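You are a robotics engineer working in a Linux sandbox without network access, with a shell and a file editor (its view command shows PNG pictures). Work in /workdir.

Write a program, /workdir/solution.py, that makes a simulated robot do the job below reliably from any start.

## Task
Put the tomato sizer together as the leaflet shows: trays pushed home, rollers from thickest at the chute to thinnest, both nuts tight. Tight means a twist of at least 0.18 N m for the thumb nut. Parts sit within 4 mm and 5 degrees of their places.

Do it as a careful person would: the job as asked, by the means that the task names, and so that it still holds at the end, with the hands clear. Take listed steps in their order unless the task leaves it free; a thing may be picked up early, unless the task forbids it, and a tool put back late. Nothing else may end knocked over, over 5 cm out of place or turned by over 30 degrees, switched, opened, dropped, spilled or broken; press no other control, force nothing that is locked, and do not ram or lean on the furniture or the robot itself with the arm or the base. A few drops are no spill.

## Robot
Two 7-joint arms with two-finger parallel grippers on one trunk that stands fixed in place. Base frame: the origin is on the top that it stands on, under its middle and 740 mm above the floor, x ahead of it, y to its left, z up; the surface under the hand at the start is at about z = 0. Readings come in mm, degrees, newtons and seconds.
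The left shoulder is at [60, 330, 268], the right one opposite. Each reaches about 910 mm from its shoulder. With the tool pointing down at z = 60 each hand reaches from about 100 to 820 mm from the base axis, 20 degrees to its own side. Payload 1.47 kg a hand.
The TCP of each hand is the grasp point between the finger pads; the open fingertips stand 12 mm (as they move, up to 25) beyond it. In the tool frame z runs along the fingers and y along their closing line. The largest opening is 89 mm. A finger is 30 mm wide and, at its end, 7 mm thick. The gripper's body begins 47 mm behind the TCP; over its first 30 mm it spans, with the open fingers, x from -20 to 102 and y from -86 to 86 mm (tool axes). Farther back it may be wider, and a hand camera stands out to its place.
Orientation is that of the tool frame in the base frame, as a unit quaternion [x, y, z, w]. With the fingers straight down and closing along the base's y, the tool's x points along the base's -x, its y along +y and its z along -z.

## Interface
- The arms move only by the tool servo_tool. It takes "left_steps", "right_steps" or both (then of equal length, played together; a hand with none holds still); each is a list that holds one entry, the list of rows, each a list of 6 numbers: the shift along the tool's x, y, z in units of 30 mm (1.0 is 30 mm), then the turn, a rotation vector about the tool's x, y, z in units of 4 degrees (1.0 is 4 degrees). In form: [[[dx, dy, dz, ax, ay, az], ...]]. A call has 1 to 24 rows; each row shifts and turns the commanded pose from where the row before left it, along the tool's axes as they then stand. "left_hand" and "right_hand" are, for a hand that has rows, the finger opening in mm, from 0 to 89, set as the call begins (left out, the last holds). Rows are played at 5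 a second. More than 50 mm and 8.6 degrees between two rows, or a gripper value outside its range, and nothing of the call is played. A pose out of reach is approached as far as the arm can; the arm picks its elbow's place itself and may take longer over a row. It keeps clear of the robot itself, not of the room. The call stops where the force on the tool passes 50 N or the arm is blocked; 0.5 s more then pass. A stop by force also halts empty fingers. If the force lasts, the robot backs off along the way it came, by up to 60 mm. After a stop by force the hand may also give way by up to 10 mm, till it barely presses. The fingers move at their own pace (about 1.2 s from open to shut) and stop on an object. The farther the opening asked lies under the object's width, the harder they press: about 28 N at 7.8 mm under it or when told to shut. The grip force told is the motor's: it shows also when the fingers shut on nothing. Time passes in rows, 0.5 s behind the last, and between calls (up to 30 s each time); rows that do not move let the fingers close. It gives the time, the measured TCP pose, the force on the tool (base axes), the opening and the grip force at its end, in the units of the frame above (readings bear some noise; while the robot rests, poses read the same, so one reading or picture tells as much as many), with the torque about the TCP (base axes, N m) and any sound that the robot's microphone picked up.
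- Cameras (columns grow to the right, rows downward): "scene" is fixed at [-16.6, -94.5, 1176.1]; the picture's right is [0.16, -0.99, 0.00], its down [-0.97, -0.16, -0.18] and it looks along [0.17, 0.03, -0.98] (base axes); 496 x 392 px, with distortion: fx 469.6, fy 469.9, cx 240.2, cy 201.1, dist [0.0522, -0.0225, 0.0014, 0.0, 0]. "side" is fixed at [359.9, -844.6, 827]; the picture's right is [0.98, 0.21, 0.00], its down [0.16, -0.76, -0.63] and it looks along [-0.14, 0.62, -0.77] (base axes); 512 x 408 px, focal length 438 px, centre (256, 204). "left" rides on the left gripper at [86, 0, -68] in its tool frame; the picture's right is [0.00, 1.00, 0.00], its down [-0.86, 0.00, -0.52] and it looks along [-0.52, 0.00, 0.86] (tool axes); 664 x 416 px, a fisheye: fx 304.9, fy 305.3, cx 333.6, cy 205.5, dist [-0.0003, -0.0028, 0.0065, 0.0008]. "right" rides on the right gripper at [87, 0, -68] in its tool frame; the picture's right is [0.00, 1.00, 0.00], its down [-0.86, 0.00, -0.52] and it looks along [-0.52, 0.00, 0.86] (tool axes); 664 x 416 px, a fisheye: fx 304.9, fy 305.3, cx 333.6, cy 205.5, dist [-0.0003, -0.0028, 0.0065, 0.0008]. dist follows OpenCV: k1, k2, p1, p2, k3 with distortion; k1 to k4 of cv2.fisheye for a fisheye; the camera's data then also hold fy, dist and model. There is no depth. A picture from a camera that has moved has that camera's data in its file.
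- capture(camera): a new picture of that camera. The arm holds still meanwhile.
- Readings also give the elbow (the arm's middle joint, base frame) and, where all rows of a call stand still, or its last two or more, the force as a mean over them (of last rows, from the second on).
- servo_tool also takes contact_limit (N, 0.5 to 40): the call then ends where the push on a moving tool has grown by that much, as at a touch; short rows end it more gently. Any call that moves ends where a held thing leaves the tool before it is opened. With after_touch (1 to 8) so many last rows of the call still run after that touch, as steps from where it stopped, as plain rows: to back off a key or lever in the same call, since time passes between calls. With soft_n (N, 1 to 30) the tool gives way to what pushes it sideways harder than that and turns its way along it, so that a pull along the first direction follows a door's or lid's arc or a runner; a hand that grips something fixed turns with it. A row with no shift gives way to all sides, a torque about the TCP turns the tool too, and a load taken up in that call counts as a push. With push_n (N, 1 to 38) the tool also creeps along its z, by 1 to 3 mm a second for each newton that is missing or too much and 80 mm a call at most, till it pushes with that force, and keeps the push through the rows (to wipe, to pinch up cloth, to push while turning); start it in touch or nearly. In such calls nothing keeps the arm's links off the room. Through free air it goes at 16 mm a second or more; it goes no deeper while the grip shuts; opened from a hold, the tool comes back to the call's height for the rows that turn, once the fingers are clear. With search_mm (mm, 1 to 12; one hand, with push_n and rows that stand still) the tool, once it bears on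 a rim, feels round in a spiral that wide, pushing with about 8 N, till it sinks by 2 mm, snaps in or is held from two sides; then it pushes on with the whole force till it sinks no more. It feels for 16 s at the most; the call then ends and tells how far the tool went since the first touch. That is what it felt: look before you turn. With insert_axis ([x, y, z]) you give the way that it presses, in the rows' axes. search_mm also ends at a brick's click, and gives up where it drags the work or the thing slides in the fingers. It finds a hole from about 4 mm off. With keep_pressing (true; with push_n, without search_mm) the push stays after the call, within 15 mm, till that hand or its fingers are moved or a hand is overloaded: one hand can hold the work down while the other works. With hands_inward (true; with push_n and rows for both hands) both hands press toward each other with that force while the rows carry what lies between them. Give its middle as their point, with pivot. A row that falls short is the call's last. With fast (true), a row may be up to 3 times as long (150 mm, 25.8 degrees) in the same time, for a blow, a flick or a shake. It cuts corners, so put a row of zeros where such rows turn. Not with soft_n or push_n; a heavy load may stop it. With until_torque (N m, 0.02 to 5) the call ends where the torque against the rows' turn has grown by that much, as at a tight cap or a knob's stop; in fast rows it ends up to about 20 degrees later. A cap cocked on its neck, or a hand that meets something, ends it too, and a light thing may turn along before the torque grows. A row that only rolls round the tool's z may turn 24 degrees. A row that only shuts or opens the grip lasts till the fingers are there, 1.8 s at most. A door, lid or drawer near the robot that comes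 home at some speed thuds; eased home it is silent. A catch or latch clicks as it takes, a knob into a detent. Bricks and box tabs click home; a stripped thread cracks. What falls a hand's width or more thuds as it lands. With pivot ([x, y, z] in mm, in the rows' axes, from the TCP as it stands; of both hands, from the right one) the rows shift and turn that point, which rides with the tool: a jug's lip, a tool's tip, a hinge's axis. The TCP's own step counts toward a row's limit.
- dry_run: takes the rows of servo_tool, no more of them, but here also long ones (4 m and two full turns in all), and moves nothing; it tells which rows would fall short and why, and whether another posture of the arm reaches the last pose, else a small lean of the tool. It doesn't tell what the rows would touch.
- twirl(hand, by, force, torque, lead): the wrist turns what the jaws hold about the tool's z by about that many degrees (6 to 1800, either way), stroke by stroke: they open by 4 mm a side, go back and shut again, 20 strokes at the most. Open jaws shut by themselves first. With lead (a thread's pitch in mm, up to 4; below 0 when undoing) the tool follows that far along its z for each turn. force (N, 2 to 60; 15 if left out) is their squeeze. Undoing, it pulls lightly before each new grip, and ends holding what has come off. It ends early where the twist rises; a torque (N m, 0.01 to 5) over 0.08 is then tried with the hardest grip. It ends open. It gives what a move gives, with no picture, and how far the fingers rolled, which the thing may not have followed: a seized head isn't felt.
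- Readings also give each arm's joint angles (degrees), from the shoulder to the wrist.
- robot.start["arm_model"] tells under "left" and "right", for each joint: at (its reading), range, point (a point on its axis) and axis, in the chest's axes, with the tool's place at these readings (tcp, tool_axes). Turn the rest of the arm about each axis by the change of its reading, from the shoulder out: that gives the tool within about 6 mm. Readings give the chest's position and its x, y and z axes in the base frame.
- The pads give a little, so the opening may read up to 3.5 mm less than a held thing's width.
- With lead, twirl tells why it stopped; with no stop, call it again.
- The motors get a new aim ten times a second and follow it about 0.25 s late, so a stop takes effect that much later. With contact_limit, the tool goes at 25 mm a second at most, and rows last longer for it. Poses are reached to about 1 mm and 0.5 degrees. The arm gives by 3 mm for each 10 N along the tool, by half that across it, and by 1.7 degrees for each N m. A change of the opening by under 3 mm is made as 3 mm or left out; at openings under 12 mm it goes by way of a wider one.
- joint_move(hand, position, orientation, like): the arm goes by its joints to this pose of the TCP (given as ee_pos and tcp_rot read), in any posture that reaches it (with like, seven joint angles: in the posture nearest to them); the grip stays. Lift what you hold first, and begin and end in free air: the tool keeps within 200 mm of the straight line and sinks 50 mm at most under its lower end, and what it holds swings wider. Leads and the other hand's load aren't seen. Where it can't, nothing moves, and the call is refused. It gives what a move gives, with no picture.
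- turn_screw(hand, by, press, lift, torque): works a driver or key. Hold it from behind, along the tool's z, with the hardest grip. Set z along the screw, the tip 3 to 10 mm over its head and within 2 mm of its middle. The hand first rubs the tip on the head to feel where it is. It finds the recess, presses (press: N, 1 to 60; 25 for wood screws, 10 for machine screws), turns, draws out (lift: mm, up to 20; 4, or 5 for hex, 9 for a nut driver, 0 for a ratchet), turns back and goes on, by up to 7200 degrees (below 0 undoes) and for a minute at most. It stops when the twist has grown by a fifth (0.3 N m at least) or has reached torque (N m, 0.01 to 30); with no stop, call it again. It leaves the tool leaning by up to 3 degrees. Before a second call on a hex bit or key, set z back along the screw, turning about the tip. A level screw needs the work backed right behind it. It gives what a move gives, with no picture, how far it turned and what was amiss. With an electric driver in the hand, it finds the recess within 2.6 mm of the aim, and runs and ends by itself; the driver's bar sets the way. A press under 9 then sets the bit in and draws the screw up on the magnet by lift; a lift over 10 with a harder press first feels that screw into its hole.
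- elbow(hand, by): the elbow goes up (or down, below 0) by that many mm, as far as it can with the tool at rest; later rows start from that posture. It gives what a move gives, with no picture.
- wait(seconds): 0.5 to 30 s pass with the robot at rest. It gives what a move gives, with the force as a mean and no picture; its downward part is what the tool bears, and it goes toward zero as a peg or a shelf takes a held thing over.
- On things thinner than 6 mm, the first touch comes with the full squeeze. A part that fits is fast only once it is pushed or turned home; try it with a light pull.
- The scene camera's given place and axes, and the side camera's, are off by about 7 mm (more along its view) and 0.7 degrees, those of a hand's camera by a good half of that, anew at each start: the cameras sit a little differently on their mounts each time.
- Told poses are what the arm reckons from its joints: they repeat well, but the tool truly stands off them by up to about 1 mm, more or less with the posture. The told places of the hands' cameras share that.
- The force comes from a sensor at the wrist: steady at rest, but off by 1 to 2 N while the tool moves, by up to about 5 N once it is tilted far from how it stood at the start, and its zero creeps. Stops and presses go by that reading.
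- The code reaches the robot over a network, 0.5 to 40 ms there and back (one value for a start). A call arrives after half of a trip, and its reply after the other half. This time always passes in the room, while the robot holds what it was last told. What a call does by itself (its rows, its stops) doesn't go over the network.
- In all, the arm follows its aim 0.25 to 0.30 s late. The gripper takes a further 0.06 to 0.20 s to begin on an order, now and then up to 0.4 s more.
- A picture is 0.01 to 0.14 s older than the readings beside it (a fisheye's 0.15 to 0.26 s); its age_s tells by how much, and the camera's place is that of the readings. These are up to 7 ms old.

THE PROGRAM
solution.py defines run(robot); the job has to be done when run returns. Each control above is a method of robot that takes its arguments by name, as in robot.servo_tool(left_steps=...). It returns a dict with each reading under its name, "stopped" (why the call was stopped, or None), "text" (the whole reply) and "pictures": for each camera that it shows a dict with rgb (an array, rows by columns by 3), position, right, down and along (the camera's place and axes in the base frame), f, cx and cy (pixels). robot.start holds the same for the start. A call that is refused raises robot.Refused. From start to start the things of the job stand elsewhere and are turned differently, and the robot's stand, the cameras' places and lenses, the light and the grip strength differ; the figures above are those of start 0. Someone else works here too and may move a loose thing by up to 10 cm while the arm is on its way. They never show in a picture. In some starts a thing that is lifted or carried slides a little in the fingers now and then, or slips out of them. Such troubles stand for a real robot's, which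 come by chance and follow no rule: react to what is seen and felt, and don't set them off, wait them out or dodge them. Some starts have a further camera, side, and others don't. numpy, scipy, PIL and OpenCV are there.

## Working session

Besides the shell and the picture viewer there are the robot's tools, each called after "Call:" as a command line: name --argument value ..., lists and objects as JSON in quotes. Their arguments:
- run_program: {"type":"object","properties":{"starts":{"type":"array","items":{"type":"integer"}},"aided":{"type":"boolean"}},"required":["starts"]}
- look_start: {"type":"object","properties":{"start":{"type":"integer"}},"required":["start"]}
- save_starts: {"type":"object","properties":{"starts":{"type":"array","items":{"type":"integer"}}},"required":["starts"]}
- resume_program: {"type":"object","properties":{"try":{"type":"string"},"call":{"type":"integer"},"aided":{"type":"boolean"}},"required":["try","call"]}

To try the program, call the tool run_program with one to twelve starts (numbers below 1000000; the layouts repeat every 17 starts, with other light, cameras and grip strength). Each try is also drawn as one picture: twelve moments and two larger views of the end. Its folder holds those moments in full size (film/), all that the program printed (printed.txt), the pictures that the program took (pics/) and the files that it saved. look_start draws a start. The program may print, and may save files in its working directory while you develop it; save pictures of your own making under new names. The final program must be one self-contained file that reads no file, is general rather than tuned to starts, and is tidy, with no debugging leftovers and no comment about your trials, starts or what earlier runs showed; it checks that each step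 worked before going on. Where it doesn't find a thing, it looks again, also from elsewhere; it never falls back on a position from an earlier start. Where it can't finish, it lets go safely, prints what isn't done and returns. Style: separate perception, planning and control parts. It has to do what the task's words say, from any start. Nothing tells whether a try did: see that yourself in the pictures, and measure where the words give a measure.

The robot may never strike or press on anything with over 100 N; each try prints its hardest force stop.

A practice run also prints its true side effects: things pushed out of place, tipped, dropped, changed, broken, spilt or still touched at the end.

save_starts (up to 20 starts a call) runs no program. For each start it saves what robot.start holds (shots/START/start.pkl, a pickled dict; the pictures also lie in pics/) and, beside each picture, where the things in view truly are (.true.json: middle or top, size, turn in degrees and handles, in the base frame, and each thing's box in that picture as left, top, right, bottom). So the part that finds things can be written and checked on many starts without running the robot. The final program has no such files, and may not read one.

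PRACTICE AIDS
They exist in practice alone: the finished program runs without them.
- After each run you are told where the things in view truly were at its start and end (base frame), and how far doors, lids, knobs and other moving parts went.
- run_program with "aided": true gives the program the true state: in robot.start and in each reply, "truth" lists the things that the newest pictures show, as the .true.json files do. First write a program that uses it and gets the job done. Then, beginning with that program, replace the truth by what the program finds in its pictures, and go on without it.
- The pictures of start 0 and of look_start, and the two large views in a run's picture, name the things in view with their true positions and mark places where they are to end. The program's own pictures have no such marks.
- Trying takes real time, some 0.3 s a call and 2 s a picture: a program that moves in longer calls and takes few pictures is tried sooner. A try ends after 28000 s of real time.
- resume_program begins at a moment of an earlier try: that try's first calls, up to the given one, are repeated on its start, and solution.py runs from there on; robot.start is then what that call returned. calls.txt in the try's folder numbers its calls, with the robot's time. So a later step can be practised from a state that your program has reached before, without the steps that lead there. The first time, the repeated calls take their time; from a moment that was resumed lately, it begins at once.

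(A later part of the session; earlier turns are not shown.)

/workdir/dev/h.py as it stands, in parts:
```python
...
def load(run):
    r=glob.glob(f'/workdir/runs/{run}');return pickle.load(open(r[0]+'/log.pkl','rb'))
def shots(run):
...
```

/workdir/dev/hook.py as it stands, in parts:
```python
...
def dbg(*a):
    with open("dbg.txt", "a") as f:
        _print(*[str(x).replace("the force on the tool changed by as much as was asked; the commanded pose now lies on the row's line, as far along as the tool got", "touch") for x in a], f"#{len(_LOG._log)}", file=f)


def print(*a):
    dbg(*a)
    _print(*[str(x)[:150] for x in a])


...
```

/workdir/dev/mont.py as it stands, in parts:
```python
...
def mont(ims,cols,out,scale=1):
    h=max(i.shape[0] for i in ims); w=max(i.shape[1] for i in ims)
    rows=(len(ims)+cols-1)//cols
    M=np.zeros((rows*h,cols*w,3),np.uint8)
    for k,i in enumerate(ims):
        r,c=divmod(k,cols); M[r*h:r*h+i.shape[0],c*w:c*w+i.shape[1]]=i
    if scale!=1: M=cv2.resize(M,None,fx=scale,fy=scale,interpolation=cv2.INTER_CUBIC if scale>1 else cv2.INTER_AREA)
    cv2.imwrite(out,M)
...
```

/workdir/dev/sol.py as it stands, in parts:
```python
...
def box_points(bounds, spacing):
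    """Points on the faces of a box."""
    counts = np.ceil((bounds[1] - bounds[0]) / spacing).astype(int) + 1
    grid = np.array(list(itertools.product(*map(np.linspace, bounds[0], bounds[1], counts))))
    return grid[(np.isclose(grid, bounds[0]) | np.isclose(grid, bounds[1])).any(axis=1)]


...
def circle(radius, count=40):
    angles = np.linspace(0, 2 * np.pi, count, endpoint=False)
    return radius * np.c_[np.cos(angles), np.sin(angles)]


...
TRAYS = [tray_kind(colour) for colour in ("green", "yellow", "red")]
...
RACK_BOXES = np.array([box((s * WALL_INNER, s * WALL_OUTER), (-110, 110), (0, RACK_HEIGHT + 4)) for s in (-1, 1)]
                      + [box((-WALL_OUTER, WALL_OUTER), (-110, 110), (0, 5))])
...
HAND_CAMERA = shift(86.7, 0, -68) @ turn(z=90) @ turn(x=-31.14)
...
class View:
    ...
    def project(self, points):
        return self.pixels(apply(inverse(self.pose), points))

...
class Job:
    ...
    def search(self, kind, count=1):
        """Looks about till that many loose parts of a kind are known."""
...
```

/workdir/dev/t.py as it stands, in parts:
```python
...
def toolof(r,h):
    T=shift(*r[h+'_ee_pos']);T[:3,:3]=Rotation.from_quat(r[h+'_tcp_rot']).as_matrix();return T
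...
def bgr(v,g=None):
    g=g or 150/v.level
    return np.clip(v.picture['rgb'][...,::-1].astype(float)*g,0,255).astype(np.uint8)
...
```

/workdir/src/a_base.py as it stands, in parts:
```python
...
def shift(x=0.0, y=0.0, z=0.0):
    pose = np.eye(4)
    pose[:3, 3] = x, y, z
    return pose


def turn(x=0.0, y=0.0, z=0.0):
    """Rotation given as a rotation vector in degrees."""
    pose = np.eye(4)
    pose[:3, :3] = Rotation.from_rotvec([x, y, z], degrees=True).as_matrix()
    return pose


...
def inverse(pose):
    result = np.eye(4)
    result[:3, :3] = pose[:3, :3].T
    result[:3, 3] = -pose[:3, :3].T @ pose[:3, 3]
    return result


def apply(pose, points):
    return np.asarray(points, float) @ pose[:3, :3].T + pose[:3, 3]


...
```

```bash
cd /workdir && for s in 7 8 14 16; do echo "== $s"; grep -h "LOST\|TRUTH\|left the tool" runs/015_start$s/dbg.txt | sed 's/Trying again: the//; s/arm stopped on its way: stopped in//; s/: the held thing.*one\.//' | cut -c1-170; done; echo; tail -42 runs/015_start7/dbg.txt | head -24 | cut -c1-220
```

```text
== 7
 right  row 5 (right hand) #103
  LOST at [ 220.1 -511.7  108.4] from [ 240.4 -507.6    0. ] gap 36.8 174.7 #103
  TRUTH yellow tray [([-23, 57, 21], 0), ([-178, -445, 17], 0), ([-241, -138, 17], 0)] #111
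 left  row 5 (left hand) #208
  LOST at [242.2 334.2 114.7] from [236.  334.2  30. ] gap 0.8 351.7 #208
  TRUTH thick roller [([-164, 388, 30], 11)] #216
 right  row 5 (right hand) #316
  LOST at [ 425.  -357.3  170.2] from [ 419.7 -382.6    0. ] gap 0.0 518.0 #316
  TRUTH keeper bar [([21, -328, 6], 0), ([52, 1, 84], 0)] #324
 left  row 15 (left hand) #363
  LOST at [469.1  48.9 191.1] from [366.2 335.8   0. ] gap 0.0 587.9 #363
  TRUTH thumb nut [([-58, 241, 9], 0), ([41, 199, 9], 180)] #372
== 8
 left  row 5 (left hand) #191
  LOST at [326.4 410.9 115.2] from [326.2 410.9  30. ] gap 0.0 328.3 #191
  TRUTH thick roller [([-74, 416, 30], 11)] #199
 right  row 8 (right hand) #298
  LOST at [ 414.4 -265.   170. ] from [ 403.2 -318.     0. ] gap 0.0 485.5 #298
  TRUTH keeper bar [([14, -280, 6], 0), ([53, 0, 84], 0)] #306
 left  row 3 (left hand) #345
  LOST at [460.9 425.5 149.9] from [454.5 436.2   0. ] gap 0.0 554.4 #345
  TRUTH thumb nut [([57, 208, 9], 0), ([54, 440, 9], 0)] #354
 left  row 9 (left hand) #367
  LOST at [506.  284.4 149.4] from [454.3 434.1   0. ] gap 0.0 586.9 #367
  TRUTH thumb nut [([57, 208, 9], 0), ([109, 313, 9], 0)] #376
== 14
 right  row 5 (right hand) #356
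  LOST at [ 181.1 -535.3  106.6] from [ 200.9 -535.    -0.3] gap 18.0 576.0 #356
  TRUTH green tray [([-209, -287, 17], 0), ([-23, 0, 21], 0), ([-23, -58, 21], 0)] #364
== 16
 right  row 5 (right hand) #254
  LOST at [ 465.  -488.6   99. ] from [ 465.9 -487.5    0. ] gap 0.0 432.7 #254
  TRUTH keeper bar [([-13, -341, 6], 0), ([115, -385, 6], 0)] #262

  try left thumb nut [ 417.8  -25.6  -11.6 -150.7   -0.   165. ] [ 382.8   -2.8   68.6 -252.8    0.   -15. ] 46.0 False False #642
  try left thumb nut [ 417.8  -25.6  -11.6 -150.7   -0.   165. ] [379.2  -4.7  68.6 -74.7  -0.  -15. ] 46.0 False False #642
  try left thumb nut [ 417.8  -25.6  -11.6 -150.7   -0.   165. ] [ 466.1   -7.3   68.6 -257.3    0.   -15. ] 46.0 False False #642
  try left thumb nut [ 417.8  -25.6  -11.6 -150.7   -0.   165. ] [463.4  -8.8  68.6 -78.8  -0.  -15. ] 46.0 False False #642
  try left thumb nut [ 417.8  -25.6  -11.6 -150.7   -0.   165. ] [ 356.3  -16.1   68.6 -266.1    0.   -15. ] 38.0 False False #642
  try left thumb nut [ 415.9  -24.9   -9.5 -129.9   -0.   152. ] [ 367.1  -16.6   66.5 -196.6   -0.   -28. ] 46.0 True False #643
  try left thumb nut [ 415.9  -24.9   -9.5 -129.9   -0.   152. ] [ 352.7  -15.3   66.5 -285.3   -0.   -28. ] 46.0 True False #643
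  try left thumb nut [ 417.8  -25.6  -11.6 -150.7   -0.   165. ] [ 362.4  -17.2   68.6 -177.2   -0.   -15. ] 38.0 False False #643
  try left thumb nut [ 417.8  -25.6  -11.6 -150.7   -0.   165. ] [384.5 -10.6  68.6 -80.6  -0.  -15. ] 38.0 False False #643
  try left thumb nut [ 417.8  -25.6  -11.6 -150.7   -0.   165. ] [ 392.    -9.9   68.6 -169.9   -0.   -15. ] 38.0 False False #643
  try left thumb nut [ 417.8  -25.6  -11.6 -150.7   -0.   165. ] [ 386.8   -8.8   68.6 -258.8    0.   -15. ] 38.0 False False #643
  try left thumb nut [ 417.8  -25.6  -11.6 -150.7   -0.   165. ] [ 431.4   -9.    68.6 -169.    -0.   -15. ] 38.0 False False #643
  try left thumb nut [ 417.8  -25.6  -11.6 -150.7   -0.   165. ] [ 426.4   -7.9   68.6 -257.9    0.   -15. ] 38.0 False False #643
  try left thumb nut [ 417.8  -25.6  -11.6 -150.7   -0.   165. ] [423.9  -9.6  68.6 -79.6  -0.  -15. ] 38.0 False False #643
  try left thumb nut [ 417.8  -25.6  -11.6 -150.7   -0.   165. ] [345.3 -11.9  68.6 -81.9  -0.  -15. ] 38.0 False False #643
  try left thumb nut [ 417.8  -25.6  -11.6 -150.7   -0.   165. ] [ 352.6  -11.    68.6 -171.    -0.   -15. ] 38.0 False False #643
  try left thumb nut [ 417.8  -25.6  -11.6 -150.7   -0.   165. ] [ 347.4   -9.8   68.6 -259.8    0.   -15. ] 38.0 False False #643
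  try left thumb nut [ 415.9  -24.9   -9.5 -129.9   -0.   152. ] [ 397.2   -9.4   66.5 -189.4   -0.   -28. ] 46.0 True False #643
  try left thumb nut [ 415.9  -24.9   -9.5 -129.9   -0.   152. ] [ 383.8   -8.    66.5 -278.    -0.   -28. ] 46.0 True False #643
  try left thumb nut [ 415.9  -24.9   -9.5 -129.9   -0.   152. ] [ 427.1  -10.3   66.5 -100.3    0.   -28. ] 46.0 True False #643
  try left thumb nut [ 415.9  -24.9   -9.5 -129.9   -0.   152. ] [ 436.7   -8.6   66.5 -188.6   -0.   -28. ] 46.0 True False #643
  try left thumb nut [ 415.9  -24.9   -9.5 -129.9   -0.   152. ] [ 423.5   -7.2   66.5 -277.2   -0.   -28. ] 46.0 True False #643
  try left thumb nut [ 415.9  -24.9   -9.5 -129.9   -0.   152. ] [ 357.8  -10.5   66.5 -190.5   -0.   -28. ] 46.0 True False #643
  try left thumb nut [ 415.9  -24.9   -9.5 -129.9   -0.   152. ] [ 344.3   -8.9   66.5 -278.9   -0.   -28. ] 46.0 True False #643
```

```bash
cd /workdir && for s in 11 14; do echo "== $s"; grep -v "hold\|refit" runs/015_start$s/dbg.txt | cut -c1-150 | awk '/False/{n++; if(n%12!=1) next} {print}' | head -24; done; echo; grep -B8 -A3 "come down" runs/015_start9/dbg.txt | cut -c1-200;  grep -B3 -A3 "met something" runs/015_start5/dbg.txt | cut -c1-200; grep -B3 -A3 "no room" runs/015_start16/dbg.txt | cut -c1-200
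```

```text
== 11
calibrate left 3 [350.3 -55.6   0.8   0.    0.   -0. ] 0.93 #26
calibrate right 3 [349.9 -55.2   0.3   0.    0.    0. ] 0.93 #42
known [('green tray', [209.0, -297.0, 0.0]), ('yellow tray', [199.0, -465.0, 0.0]), ('red tray', [98.0, -107.0, 0.0]), ('keeper bar', [471.0, -368.0, 
  try right yellow tray [ 218.6  -42.3   37.2 -165.8    0.   -10. ] [310.7  62.2  53.5 -62.2  -0.  -10. ] 68.0 True True #60
PLAN yellow tray right 117.0 #62
  tray height -0.6 #78
  push -0.1 [-1.9 -0.5  0.4] stopped in row 11 (right hand): touch #88
  confirm yellow tray [ 0.1  0.5  1.  -0.1  0.1  0.3] 1.0 0.72 #92
  try right red tray [ 227.9   84.8   37.2 -277.9   -0.   -10. ] [ 265.3   54.8   53.5 -234.8   -0.   -10. ] 68.0 False False #93
  try right red tray [ 226.    79.8   37.2 -272.9   -0.   -10. ] [ 238.4  -44.5   77.5 -225.5    0.   -10. ] 68.0 False False #93
  try right red tray [ 226.2   73.1   37.5 -266.3    0.    -0. ] [ 257.9  -39.8   77.8 -140.1   -0.    -0. ] 68.0 False False #93
  try right red tray [ 226.5   72.1   37.2 -265.3   -0.   -10. ] [ 231.4  -45.6   77.5 -134.4   -0.   -10. ] 60.0 False False #93
  try right red tray [ 229.8   87.7   37.2 -280.9   -0.   -10. ] [ 216.6  -49.7   77.5 -130.3   -0.   -10. ] 68.0 False False #93
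  try right red tray [ 226.    79.8   37.2 -272.9   -0.   -10. ] [ 211.8  -52.1   77.5 -217.9    0.   -10. ] 60.0 False False #93
  try right red tray [ 229.8   87.7   37.2 -280.9   -0.   -10. ] [ 193.1  -58.8   77.5 -121.2   -0.   -10. ] 68.0 False False #93
  try right red tray [226.5  72.1  37.2 -85.3   0.   10. ] [ 260.9  -39.3   77.5 -320.7    0.    10. ] 68.0 False False #93
  try left thin roller [ 280.8  -70.    44.9 -230.5   -0.    -0. ] [ 453.1    7.    69.2 -173.1   -0.    -0. ] 46.0 True True #96
  try right red tray [ 227.4   83.8   36.2 -277.    -0.   -20. ] [ 201.8  -55.    76.5 -125.    -0.   -20. ] 68.0 False False #112
  try right red tray [226.   79.8  37.2 -92.9   0.   10. ] [ 211.5  -51.4   77.5 -308.6    0.    10. ] 68.0 False False #112
  try right red tray [ 226.    79.8   37.2 -272.9   -0.   -10. ] [ 212.7  -36.1   77.5 -143.9   -0.   -10. ] 68.0 False False #112
  try right red tray [ 226.5   72.1   37.2 -265.3   -0.   -10. ] [ 237.6  -31.8   77.5 -148.2   -0.   -10. ] 68.0 False False #112
  try right red tray [ 226.5   72.1   37.2 -265.3   -0.   -10. ] [ 260.4  -49.2   77.5 -220.8    0.   -10. ] 60.0 False False #112
  try right red tray [ 225.8   78.8   36.2 -271.9   -0.   -20. ] [ 241.2  -43.2   76.5 -136.8   -0.   -20. ] 60.0 False False #112
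  try right red tray [ 227.4   83.8   36.2 -277.    -0.   -20. ] [ 199.3  -49.2   76.5 -220.7    0.   -20. ] 60.0 False False #112
== 14
calibrate right 3 [ 400.  -255.2    0.2    0.     0.     0. ] 0.9 #24
calibrate left 2 [ 400.3 -254.7   -0.3    0.     0.     0.1] 0.88 #38
known [('green tray', [201.0, -519.0, 0.0]), ('yellow tray', [225.0, -691.0, 0.0]), ('red tray', [222.0, -322.0, 0.0]), ('keeper bar', [588.0, -605.0,
  try right red tray [160.4   6.3  34.1 -80.4   0.   32. ] [ 338.   -39.5   73.8 -230.4   -0.    32. ] 68.0 True True #59
  try right yellow tray [ 422.2  -63.2   37.2 -149.4    0.    10. ] [205.   21.4  53.4 -21.3  -0.   10. ] 68.0 True True #76
PLAN yellow tray right 151.8 #77
  tray height -0.9 #93
  push -0.2 [-1.3  0.3  0.5] stopped in row 10 (right hand): touch #103
  confirm yellow tray [-0.1 -0.3  0.5  0.   0.1 -0.1] 0.96 0.66 #107
  try right red tray [343.2 -40.6  37.2 -49.1  -0.  -10. ] [ 203.7    4.7   53.4 -184.7   -0.   -10. ] 68.0 True True #109
PLAN red tray right 211.0 #110
  tray height -0.2 #125
  push -0.1 [-1.6  0.2  0.4] stopped in row 11 (right hand): touch #134
  confirm red tray [-0.4  0.   0.9 -0.   0.3  0.1] 0.96 0.66 #138
  try right thin roller [ 218.5   56.8   44.2 -244.3    0.   -14. ] [ 342.4  -71.8   67.9 -108.1    0.   -14. ] 38.0 True True #140
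  try right green tray [ 224.2  -56.6   37.2 -128.5   -0.   -10. ] [ 239.1  -59.1   76.9 -120.8    0.   -10. ] 68.0 True True #154
  try right green tray [ 239.1  -59.1   36.9 -120.8    0.   -10. ] [ 239.1  -59.1   76.9 -120.8    0.   -10. ] 68.0 True True #170
  try right green tray [ 239.1  -59.1   36.9 -120.8    0.   -10. ] [ 239.1  -59.1   76.9 -120.8    0.   -10. ] 68.0 True True #186
  try right green tray [ 239.1  -59.1   36.9 -120.8    0.   -10. ] [ 239.1  -59.1   76.9 -120.8    0.   -10. ] 68.0 True True #202
  try right green tray [ 239.1  -59.1   36.9 -120.8    0.   -10. ] [ 239.1  -59.1   76.9 -120.8    0.   -10. ] 68.0 True True #218
  try right green tray [ 239.1  -59.1   36.9 -120.8    0.   -10. ] [ 239.1  -59.1   76.9 -120.8    0.   -10. ] 68.0 True True #234
  try right green tray [ 239.1  -59.1   36.9 -120.8    0.   -10. ] [ 239.1  -59.1   76.9 -120.8    0.   -10. ] 68.0 True True #250
  try right green tray [ 239.1  -59.1   36.9 -120.8    0.   -10. ] [ 239.1  -59.1   76.9 -120.8    0.   -10. ] 68.0 True True #266
  try right green tray [ 239.1  -59.1   36.9 -120.8    0.   -10. ] [ 239.1  -59.1   76.9 -120.8    0.   -10. ] 68.0 True True #282

  push -0.2 [-1.4  0.5 -0.4] stopped in row 10 (right hand): touch #121
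  confirm red tray [-0.1 -0.2  0.4 -0.   0.1 -0.1] 1.0 0.69 #125
  try right yellow tray [ 337.8  -45.    37.2 -147.8    0.    10. ] [ 262.    41.9   53.3 -222.    -0.    10. ] 68.0 True True #127
PLAN yellow tray right 229.8 #128
  refit yellow tray [-0. -0.  0.  0.  0. -0.] 1.0 1.0 #130
  hold [-0.4 -0.1  0.6 -0.   0.   0.1] 1.0 0.67 #135
  hold [-0.7 -0.   3.4  0.  -3.2 -0.1] 0.99 0.53 #140
  tray height 5.6 #143
Trying again: the tray didn't come down on the plate. #143
  LOST at [ 254.7 -155.1   50.9] from [ 323.9 -574.9    0. ] gap 50.0 249.9 #143
  TRUTH yellow tray [([-23, 57, 21], 0), ([-119, -334, 17], 0), ([-23, -58, 21], 0)] #154
  try right yellow tray [279.2 -37.8  37.3 -52.1  -0.   10. ] [ 262.    41.9   53.3 -222.    -0.    10. ] 68.0 True True #155
  try right green tray [ 140.8   18.2   37.2 -219.7   -0.   -10. ] [ 477.8   64.8   53.3 -244.9    0.   -10. ] 68.0 True True #131
PLAN green tray right 234.1 #132
  refit green tray [ 0.5  1.7  0.   0.   0.  -0.4] 0.83 1.0 #134
Trying again: the fingers met something above the green tray. #136
  try right green tray [ 142.    18.6   37.2 -220.4   -0.   -10. ] [ 477.8   64.8   53.3 -244.9    0.   -10. ] 68.0 True False #141
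  try right green tray [ 142.    18.6   37.2 -220.4   -0.   -10. ] [ 477.8   64.8   53.3 -244.9    0.   -10. ] 60.0 True False #141
  try right green tray [135.9  20.8  36.2 -42.6   0.   20. ] [474.4  65.7  52.3 -65.8   0.   20. ] 68.0 True True #142
  try left thumb nut [ 388.3  -32.5   29.4 -150.8   -0.    -0. ] [ 496.3  -61.4  135.7 -241.4   -0.    -0. ] 46.0 True True #342
PLAN front thumb nut left 710.5 #343
  refit thumb nut [ 0.4  0.1  0.   0.   0.  11.7] 0.98 1.0 #345
Trying again: there is no room to take the thumb nut. #345
  try left thumb nut [ 391.   -31.7   30.9 -241.8    0.   -15. ] [ 406.2  -22.1   71.3 -222.1   -0.   -15. ] 46.0 True True #351
  refit thumb nut [0.4 0.  0.  0.  0.  6.7] 0.85 1.0 #354
  hold [-1.2  0.   0.3 -0.   0.  -0. ] 1.0 0.9 #359
```

```bash
cd /workdir && cat > dev/t12.py <<'E'
from h import *
ims=[]
for run,ns in (('015_start11',(60,100)),('015_start14',(60,160))):
    F=[r['sizer'] for n,kw,r in load(run) if n=='note' and kw=='confirm'][0]
    best=[]
    for i,c,last,make,_,truth in shots(run):
        if c in('left','right') and truth and last[c+'_finger_gap']>80:
            t=[t for t in truth if t['name']=='roller rack']
            if t:
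                T=toolof(last,c)@HAND_CAMERA;p=apply(inverse(T),apply(F,[-150,90,0]));best.append((np.hypot(p[0],p[1]*1.5)/p[2]+p[2]/500 if p[2]>0 else 9,i,make,t[0]))
    for _,i,make,t in sorted(best,key=lambda b:b[0])[:2]:
        v=make();im=cv2.resize(bgr(v),None,fx=2,fy=2,interpolation=cv2.INTER_CUBIC);R=shift(*t['centre'][:2])@turn(z=t['yaw']+90);print(t)
        for T,B in ((R,RACK_BOXES),(F@shift(-119,58,4),TRAYS[0].boxes)):
            for b in B:
                for p in v.project(apply(T,[p for p in box_points(b,4) if (np.isclose(p,b[0])|np.isclose(p,b[1])).sum()>1])): cv2.circle(im,tuple((p*2).astype(int).tolist()),1,(0,255,255),-1)
        c=(v.project(apply(F,[[-170,110,0]]))[0]*2).astype(int);im=cv2.copyMakeBorder(im,300,300,300,300,0)[c[1]:c[1]+600,c[0]:c[0]+600];ims.append(im[::-1,::-1])
mont(ims,2,'v/m1.png')
E
python dev/t12.py
```

```text
{'name': 'roller rack', 'centre': [186.0, 148.0, 17.0], 'size': [220.0, 120.0, 34.0], 'yaw': -109.0, 'tilt': 0, 'foot_top_z': [0.0, 34.0]}
{'name': 'roller rack', 'centre': [186.0, 148.0, 17.0], 'size': [220.0, 120.0, 34.0], 'yaw': -109.0, 'tilt': 0, 'foot_top_z': [0.0, 34.0]}
{'name': 'roller rack', 'centre': [186.0, -61.0, 17.0], 'size': [220.0, 120.0, 34.0], 'yaw': -97.0, 'tilt': 0, 'foot_top_z': [0.0, 34.0]}
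{'name': 'roller rack', 'centre': [186.0, -61.0, 17.0], 'size': [220.0, 120.0, 34.0], 'yaw': -97.0, 'tilt': 0, 'foot_top_z': [0.0, 34.0]}
```

View /workdir/v/m1.png

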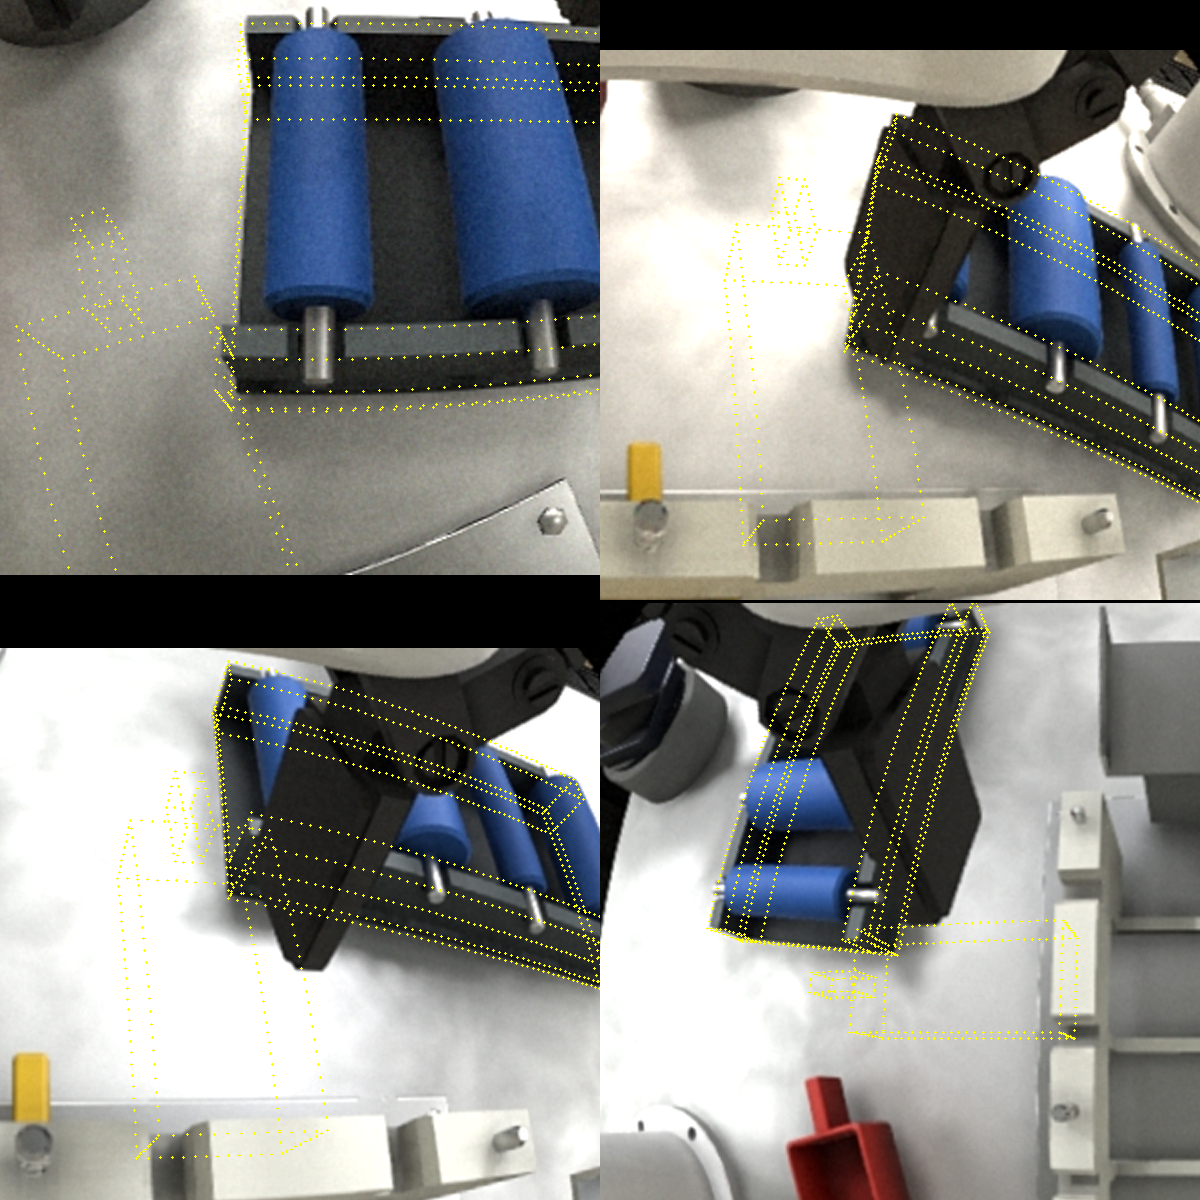

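```bash
cd /workdir && cat > dev/stats.py <<'E'
import sys,re,glob,collections,numpy as np
np.set_printoptions(precision=2,suppress=True,linewidth=200)
D=collections.defaultdict(list)
for f in [f for p in sys.argv[1:] for f in glob.glob(f'/workdir/runs/{p}/dbg.txt')]:
    fam=None;k=0
    for l in open(f):
        l=l.split(' #')[0]
        m=re.search(r'(tray|roller|bar|nut)',l)
        if l.startswith('  refit') and m: fam=m[1];k=0
        nums=[float(x) for x in re.findall(r'-?\d+\.\d*',l.split('stopped')[0])]
        w=l.split()
        if not w: continue
        if w[0] in('refit','confirm'): D[w[0],m[1]].append(nums[:8])
        if w[0]=='hold': D['hold',fam,k if fam!='roller' else 1].append(nums[:8]);k=1
        if w[0]=='lay': D['lay',fam].append(nums[:1])
        if w[0]=='push': D['push',''].append(nums[:1])
        if w[:2]==['tray','height']: D['height',''].append(nums[:1])
        if w[:2]==['nut','touch']: D['nuttouch',''].append(nums[:1])
        if w[:2]==['nut','start']: D['nutstart',''].append(nums[:2])
for k,v in sorted(D.items()):
    v=np.array(v);print(*k,len(v),'min',v.min(0),'max',v.max(0))
E
python dev/stats.py '015_*'; grep -h "lay\|feel" runs/015_*/dbg.txt | grep -B1 feel | grep -v "^--" | cut -c1-60 | paste - - | head -30; grep -h "blocked" runs/015_*/dbg.txt | grep tray
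```

```text
confirm bar 20 min [-4.6  -1.    0.9  -0.1  -1.9  -0.2   0.95  0.87] max [2.7  0.7  2.9  0.1  0.4  0.2  1.   0.95]
confirm nut 19 min [-0.6  -0.8  -1.4  -0.4  -0.2  -0.1   0.54  1.  ] max [0.5 0.4 0.8 0.1 0.3 0.2 1.  1. ]
confirm roller 40 min [-1.5  -0.8  -1.5  -0.1  -1.2  -0.3   0.88  1.  ] max [4.  0.7 2.4 0.3 0.5 0.3 1.  1. ]
confirm tray 33 min [-0.4  -1.    0.4  -0.1  -0.2  -0.1   0.91  0.65] max [ 0.6   1.5   1.9  -0.    0.4   0.3   1.    0.76]
height  34 min [-1.1] max [5.6]
hold bar 0 24 min [-0.8  -0.1  -0.5   0.   -0.   -0.2   0.97  0.7 ] max [ 0.8 -0.   1.8  0.  -0.   0.1  1.   1. ]
hold bar 1 20 min [-0.   -0.1  -0.7  -0.   -0.5   0.    0.76  0.65] max [ 0.4  0.1  4.4 -0.   0.8  0.   1.   1. ]
hold nut 0 25 min [-1.4  -0.1  -0.9   0.    0.    0.    0.48  0.5 ] max [ 0.7 -0.   1.   0.   0.   0.   1.   1. ]
hold nut 1 19 min [ 0.   -0.1  -1.9   0.   -0.    0.    0.67  0.6 ] max [ 0.  -0.   0.1  0.  -0.   0.   1.   1. ]
hold roller 1 40 min [-1.5  -0.2  -1.7  -0.   -6.2  -0.2   0.66  0.5 ] max [ 1.9  0.1  3.  -0.   1.7  0.3  1.   0.5]
hold tray 0 66 min [-1.4  -0.2  -1.3   0.   -0.   -0.2   0.43  0.14] max [ 2.3   0.2   1.3   0.1  -0.    0.3   1.    0.89]
hold tray 1 34 min [ -3.    -0.2   -0.7   -0.   -12.9   -0.2    0.75   0.31] max [ 1.   0.2  4.3 -0.   3.6  0.1  1.   1. ]
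lay bar 20 min [-1.1] max [0.5]
lay roller 40 min [-0.5] max [2.]
nutstart  19 min [4.5 4.5] max [6.  6.1]
nuttouch  19 min [5.3] max [7.4]
push  33 min [-0.7] max [0.2]
refit bar 25 min [-0.9  -0.8   0.    0.    0.   -0.2   0.99  0.64] max [1.   1.2  0.   0.   0.   0.1  1.   0.96]
refit nut 28 min [ -1.4   -0.7   -0.     0.     0.   -12.1    0.06   1.  ] max [ 1.9  6.9 -0.   0.   0.  12.1  1.   1. ]
refit roller 44 min [-2.  -1.5  0.   0.   0.  -0.4  0.8  1. ] max [1.1 1.2 0.  0.  0.  0.3 1.  1. ]
refit tray 68 min [-3.8  -1.7   0.    0.    0.   -1.    0.78  1.  ] max [1.8 2.3 0.  0.  0.  0.9 1.  1. ]
```

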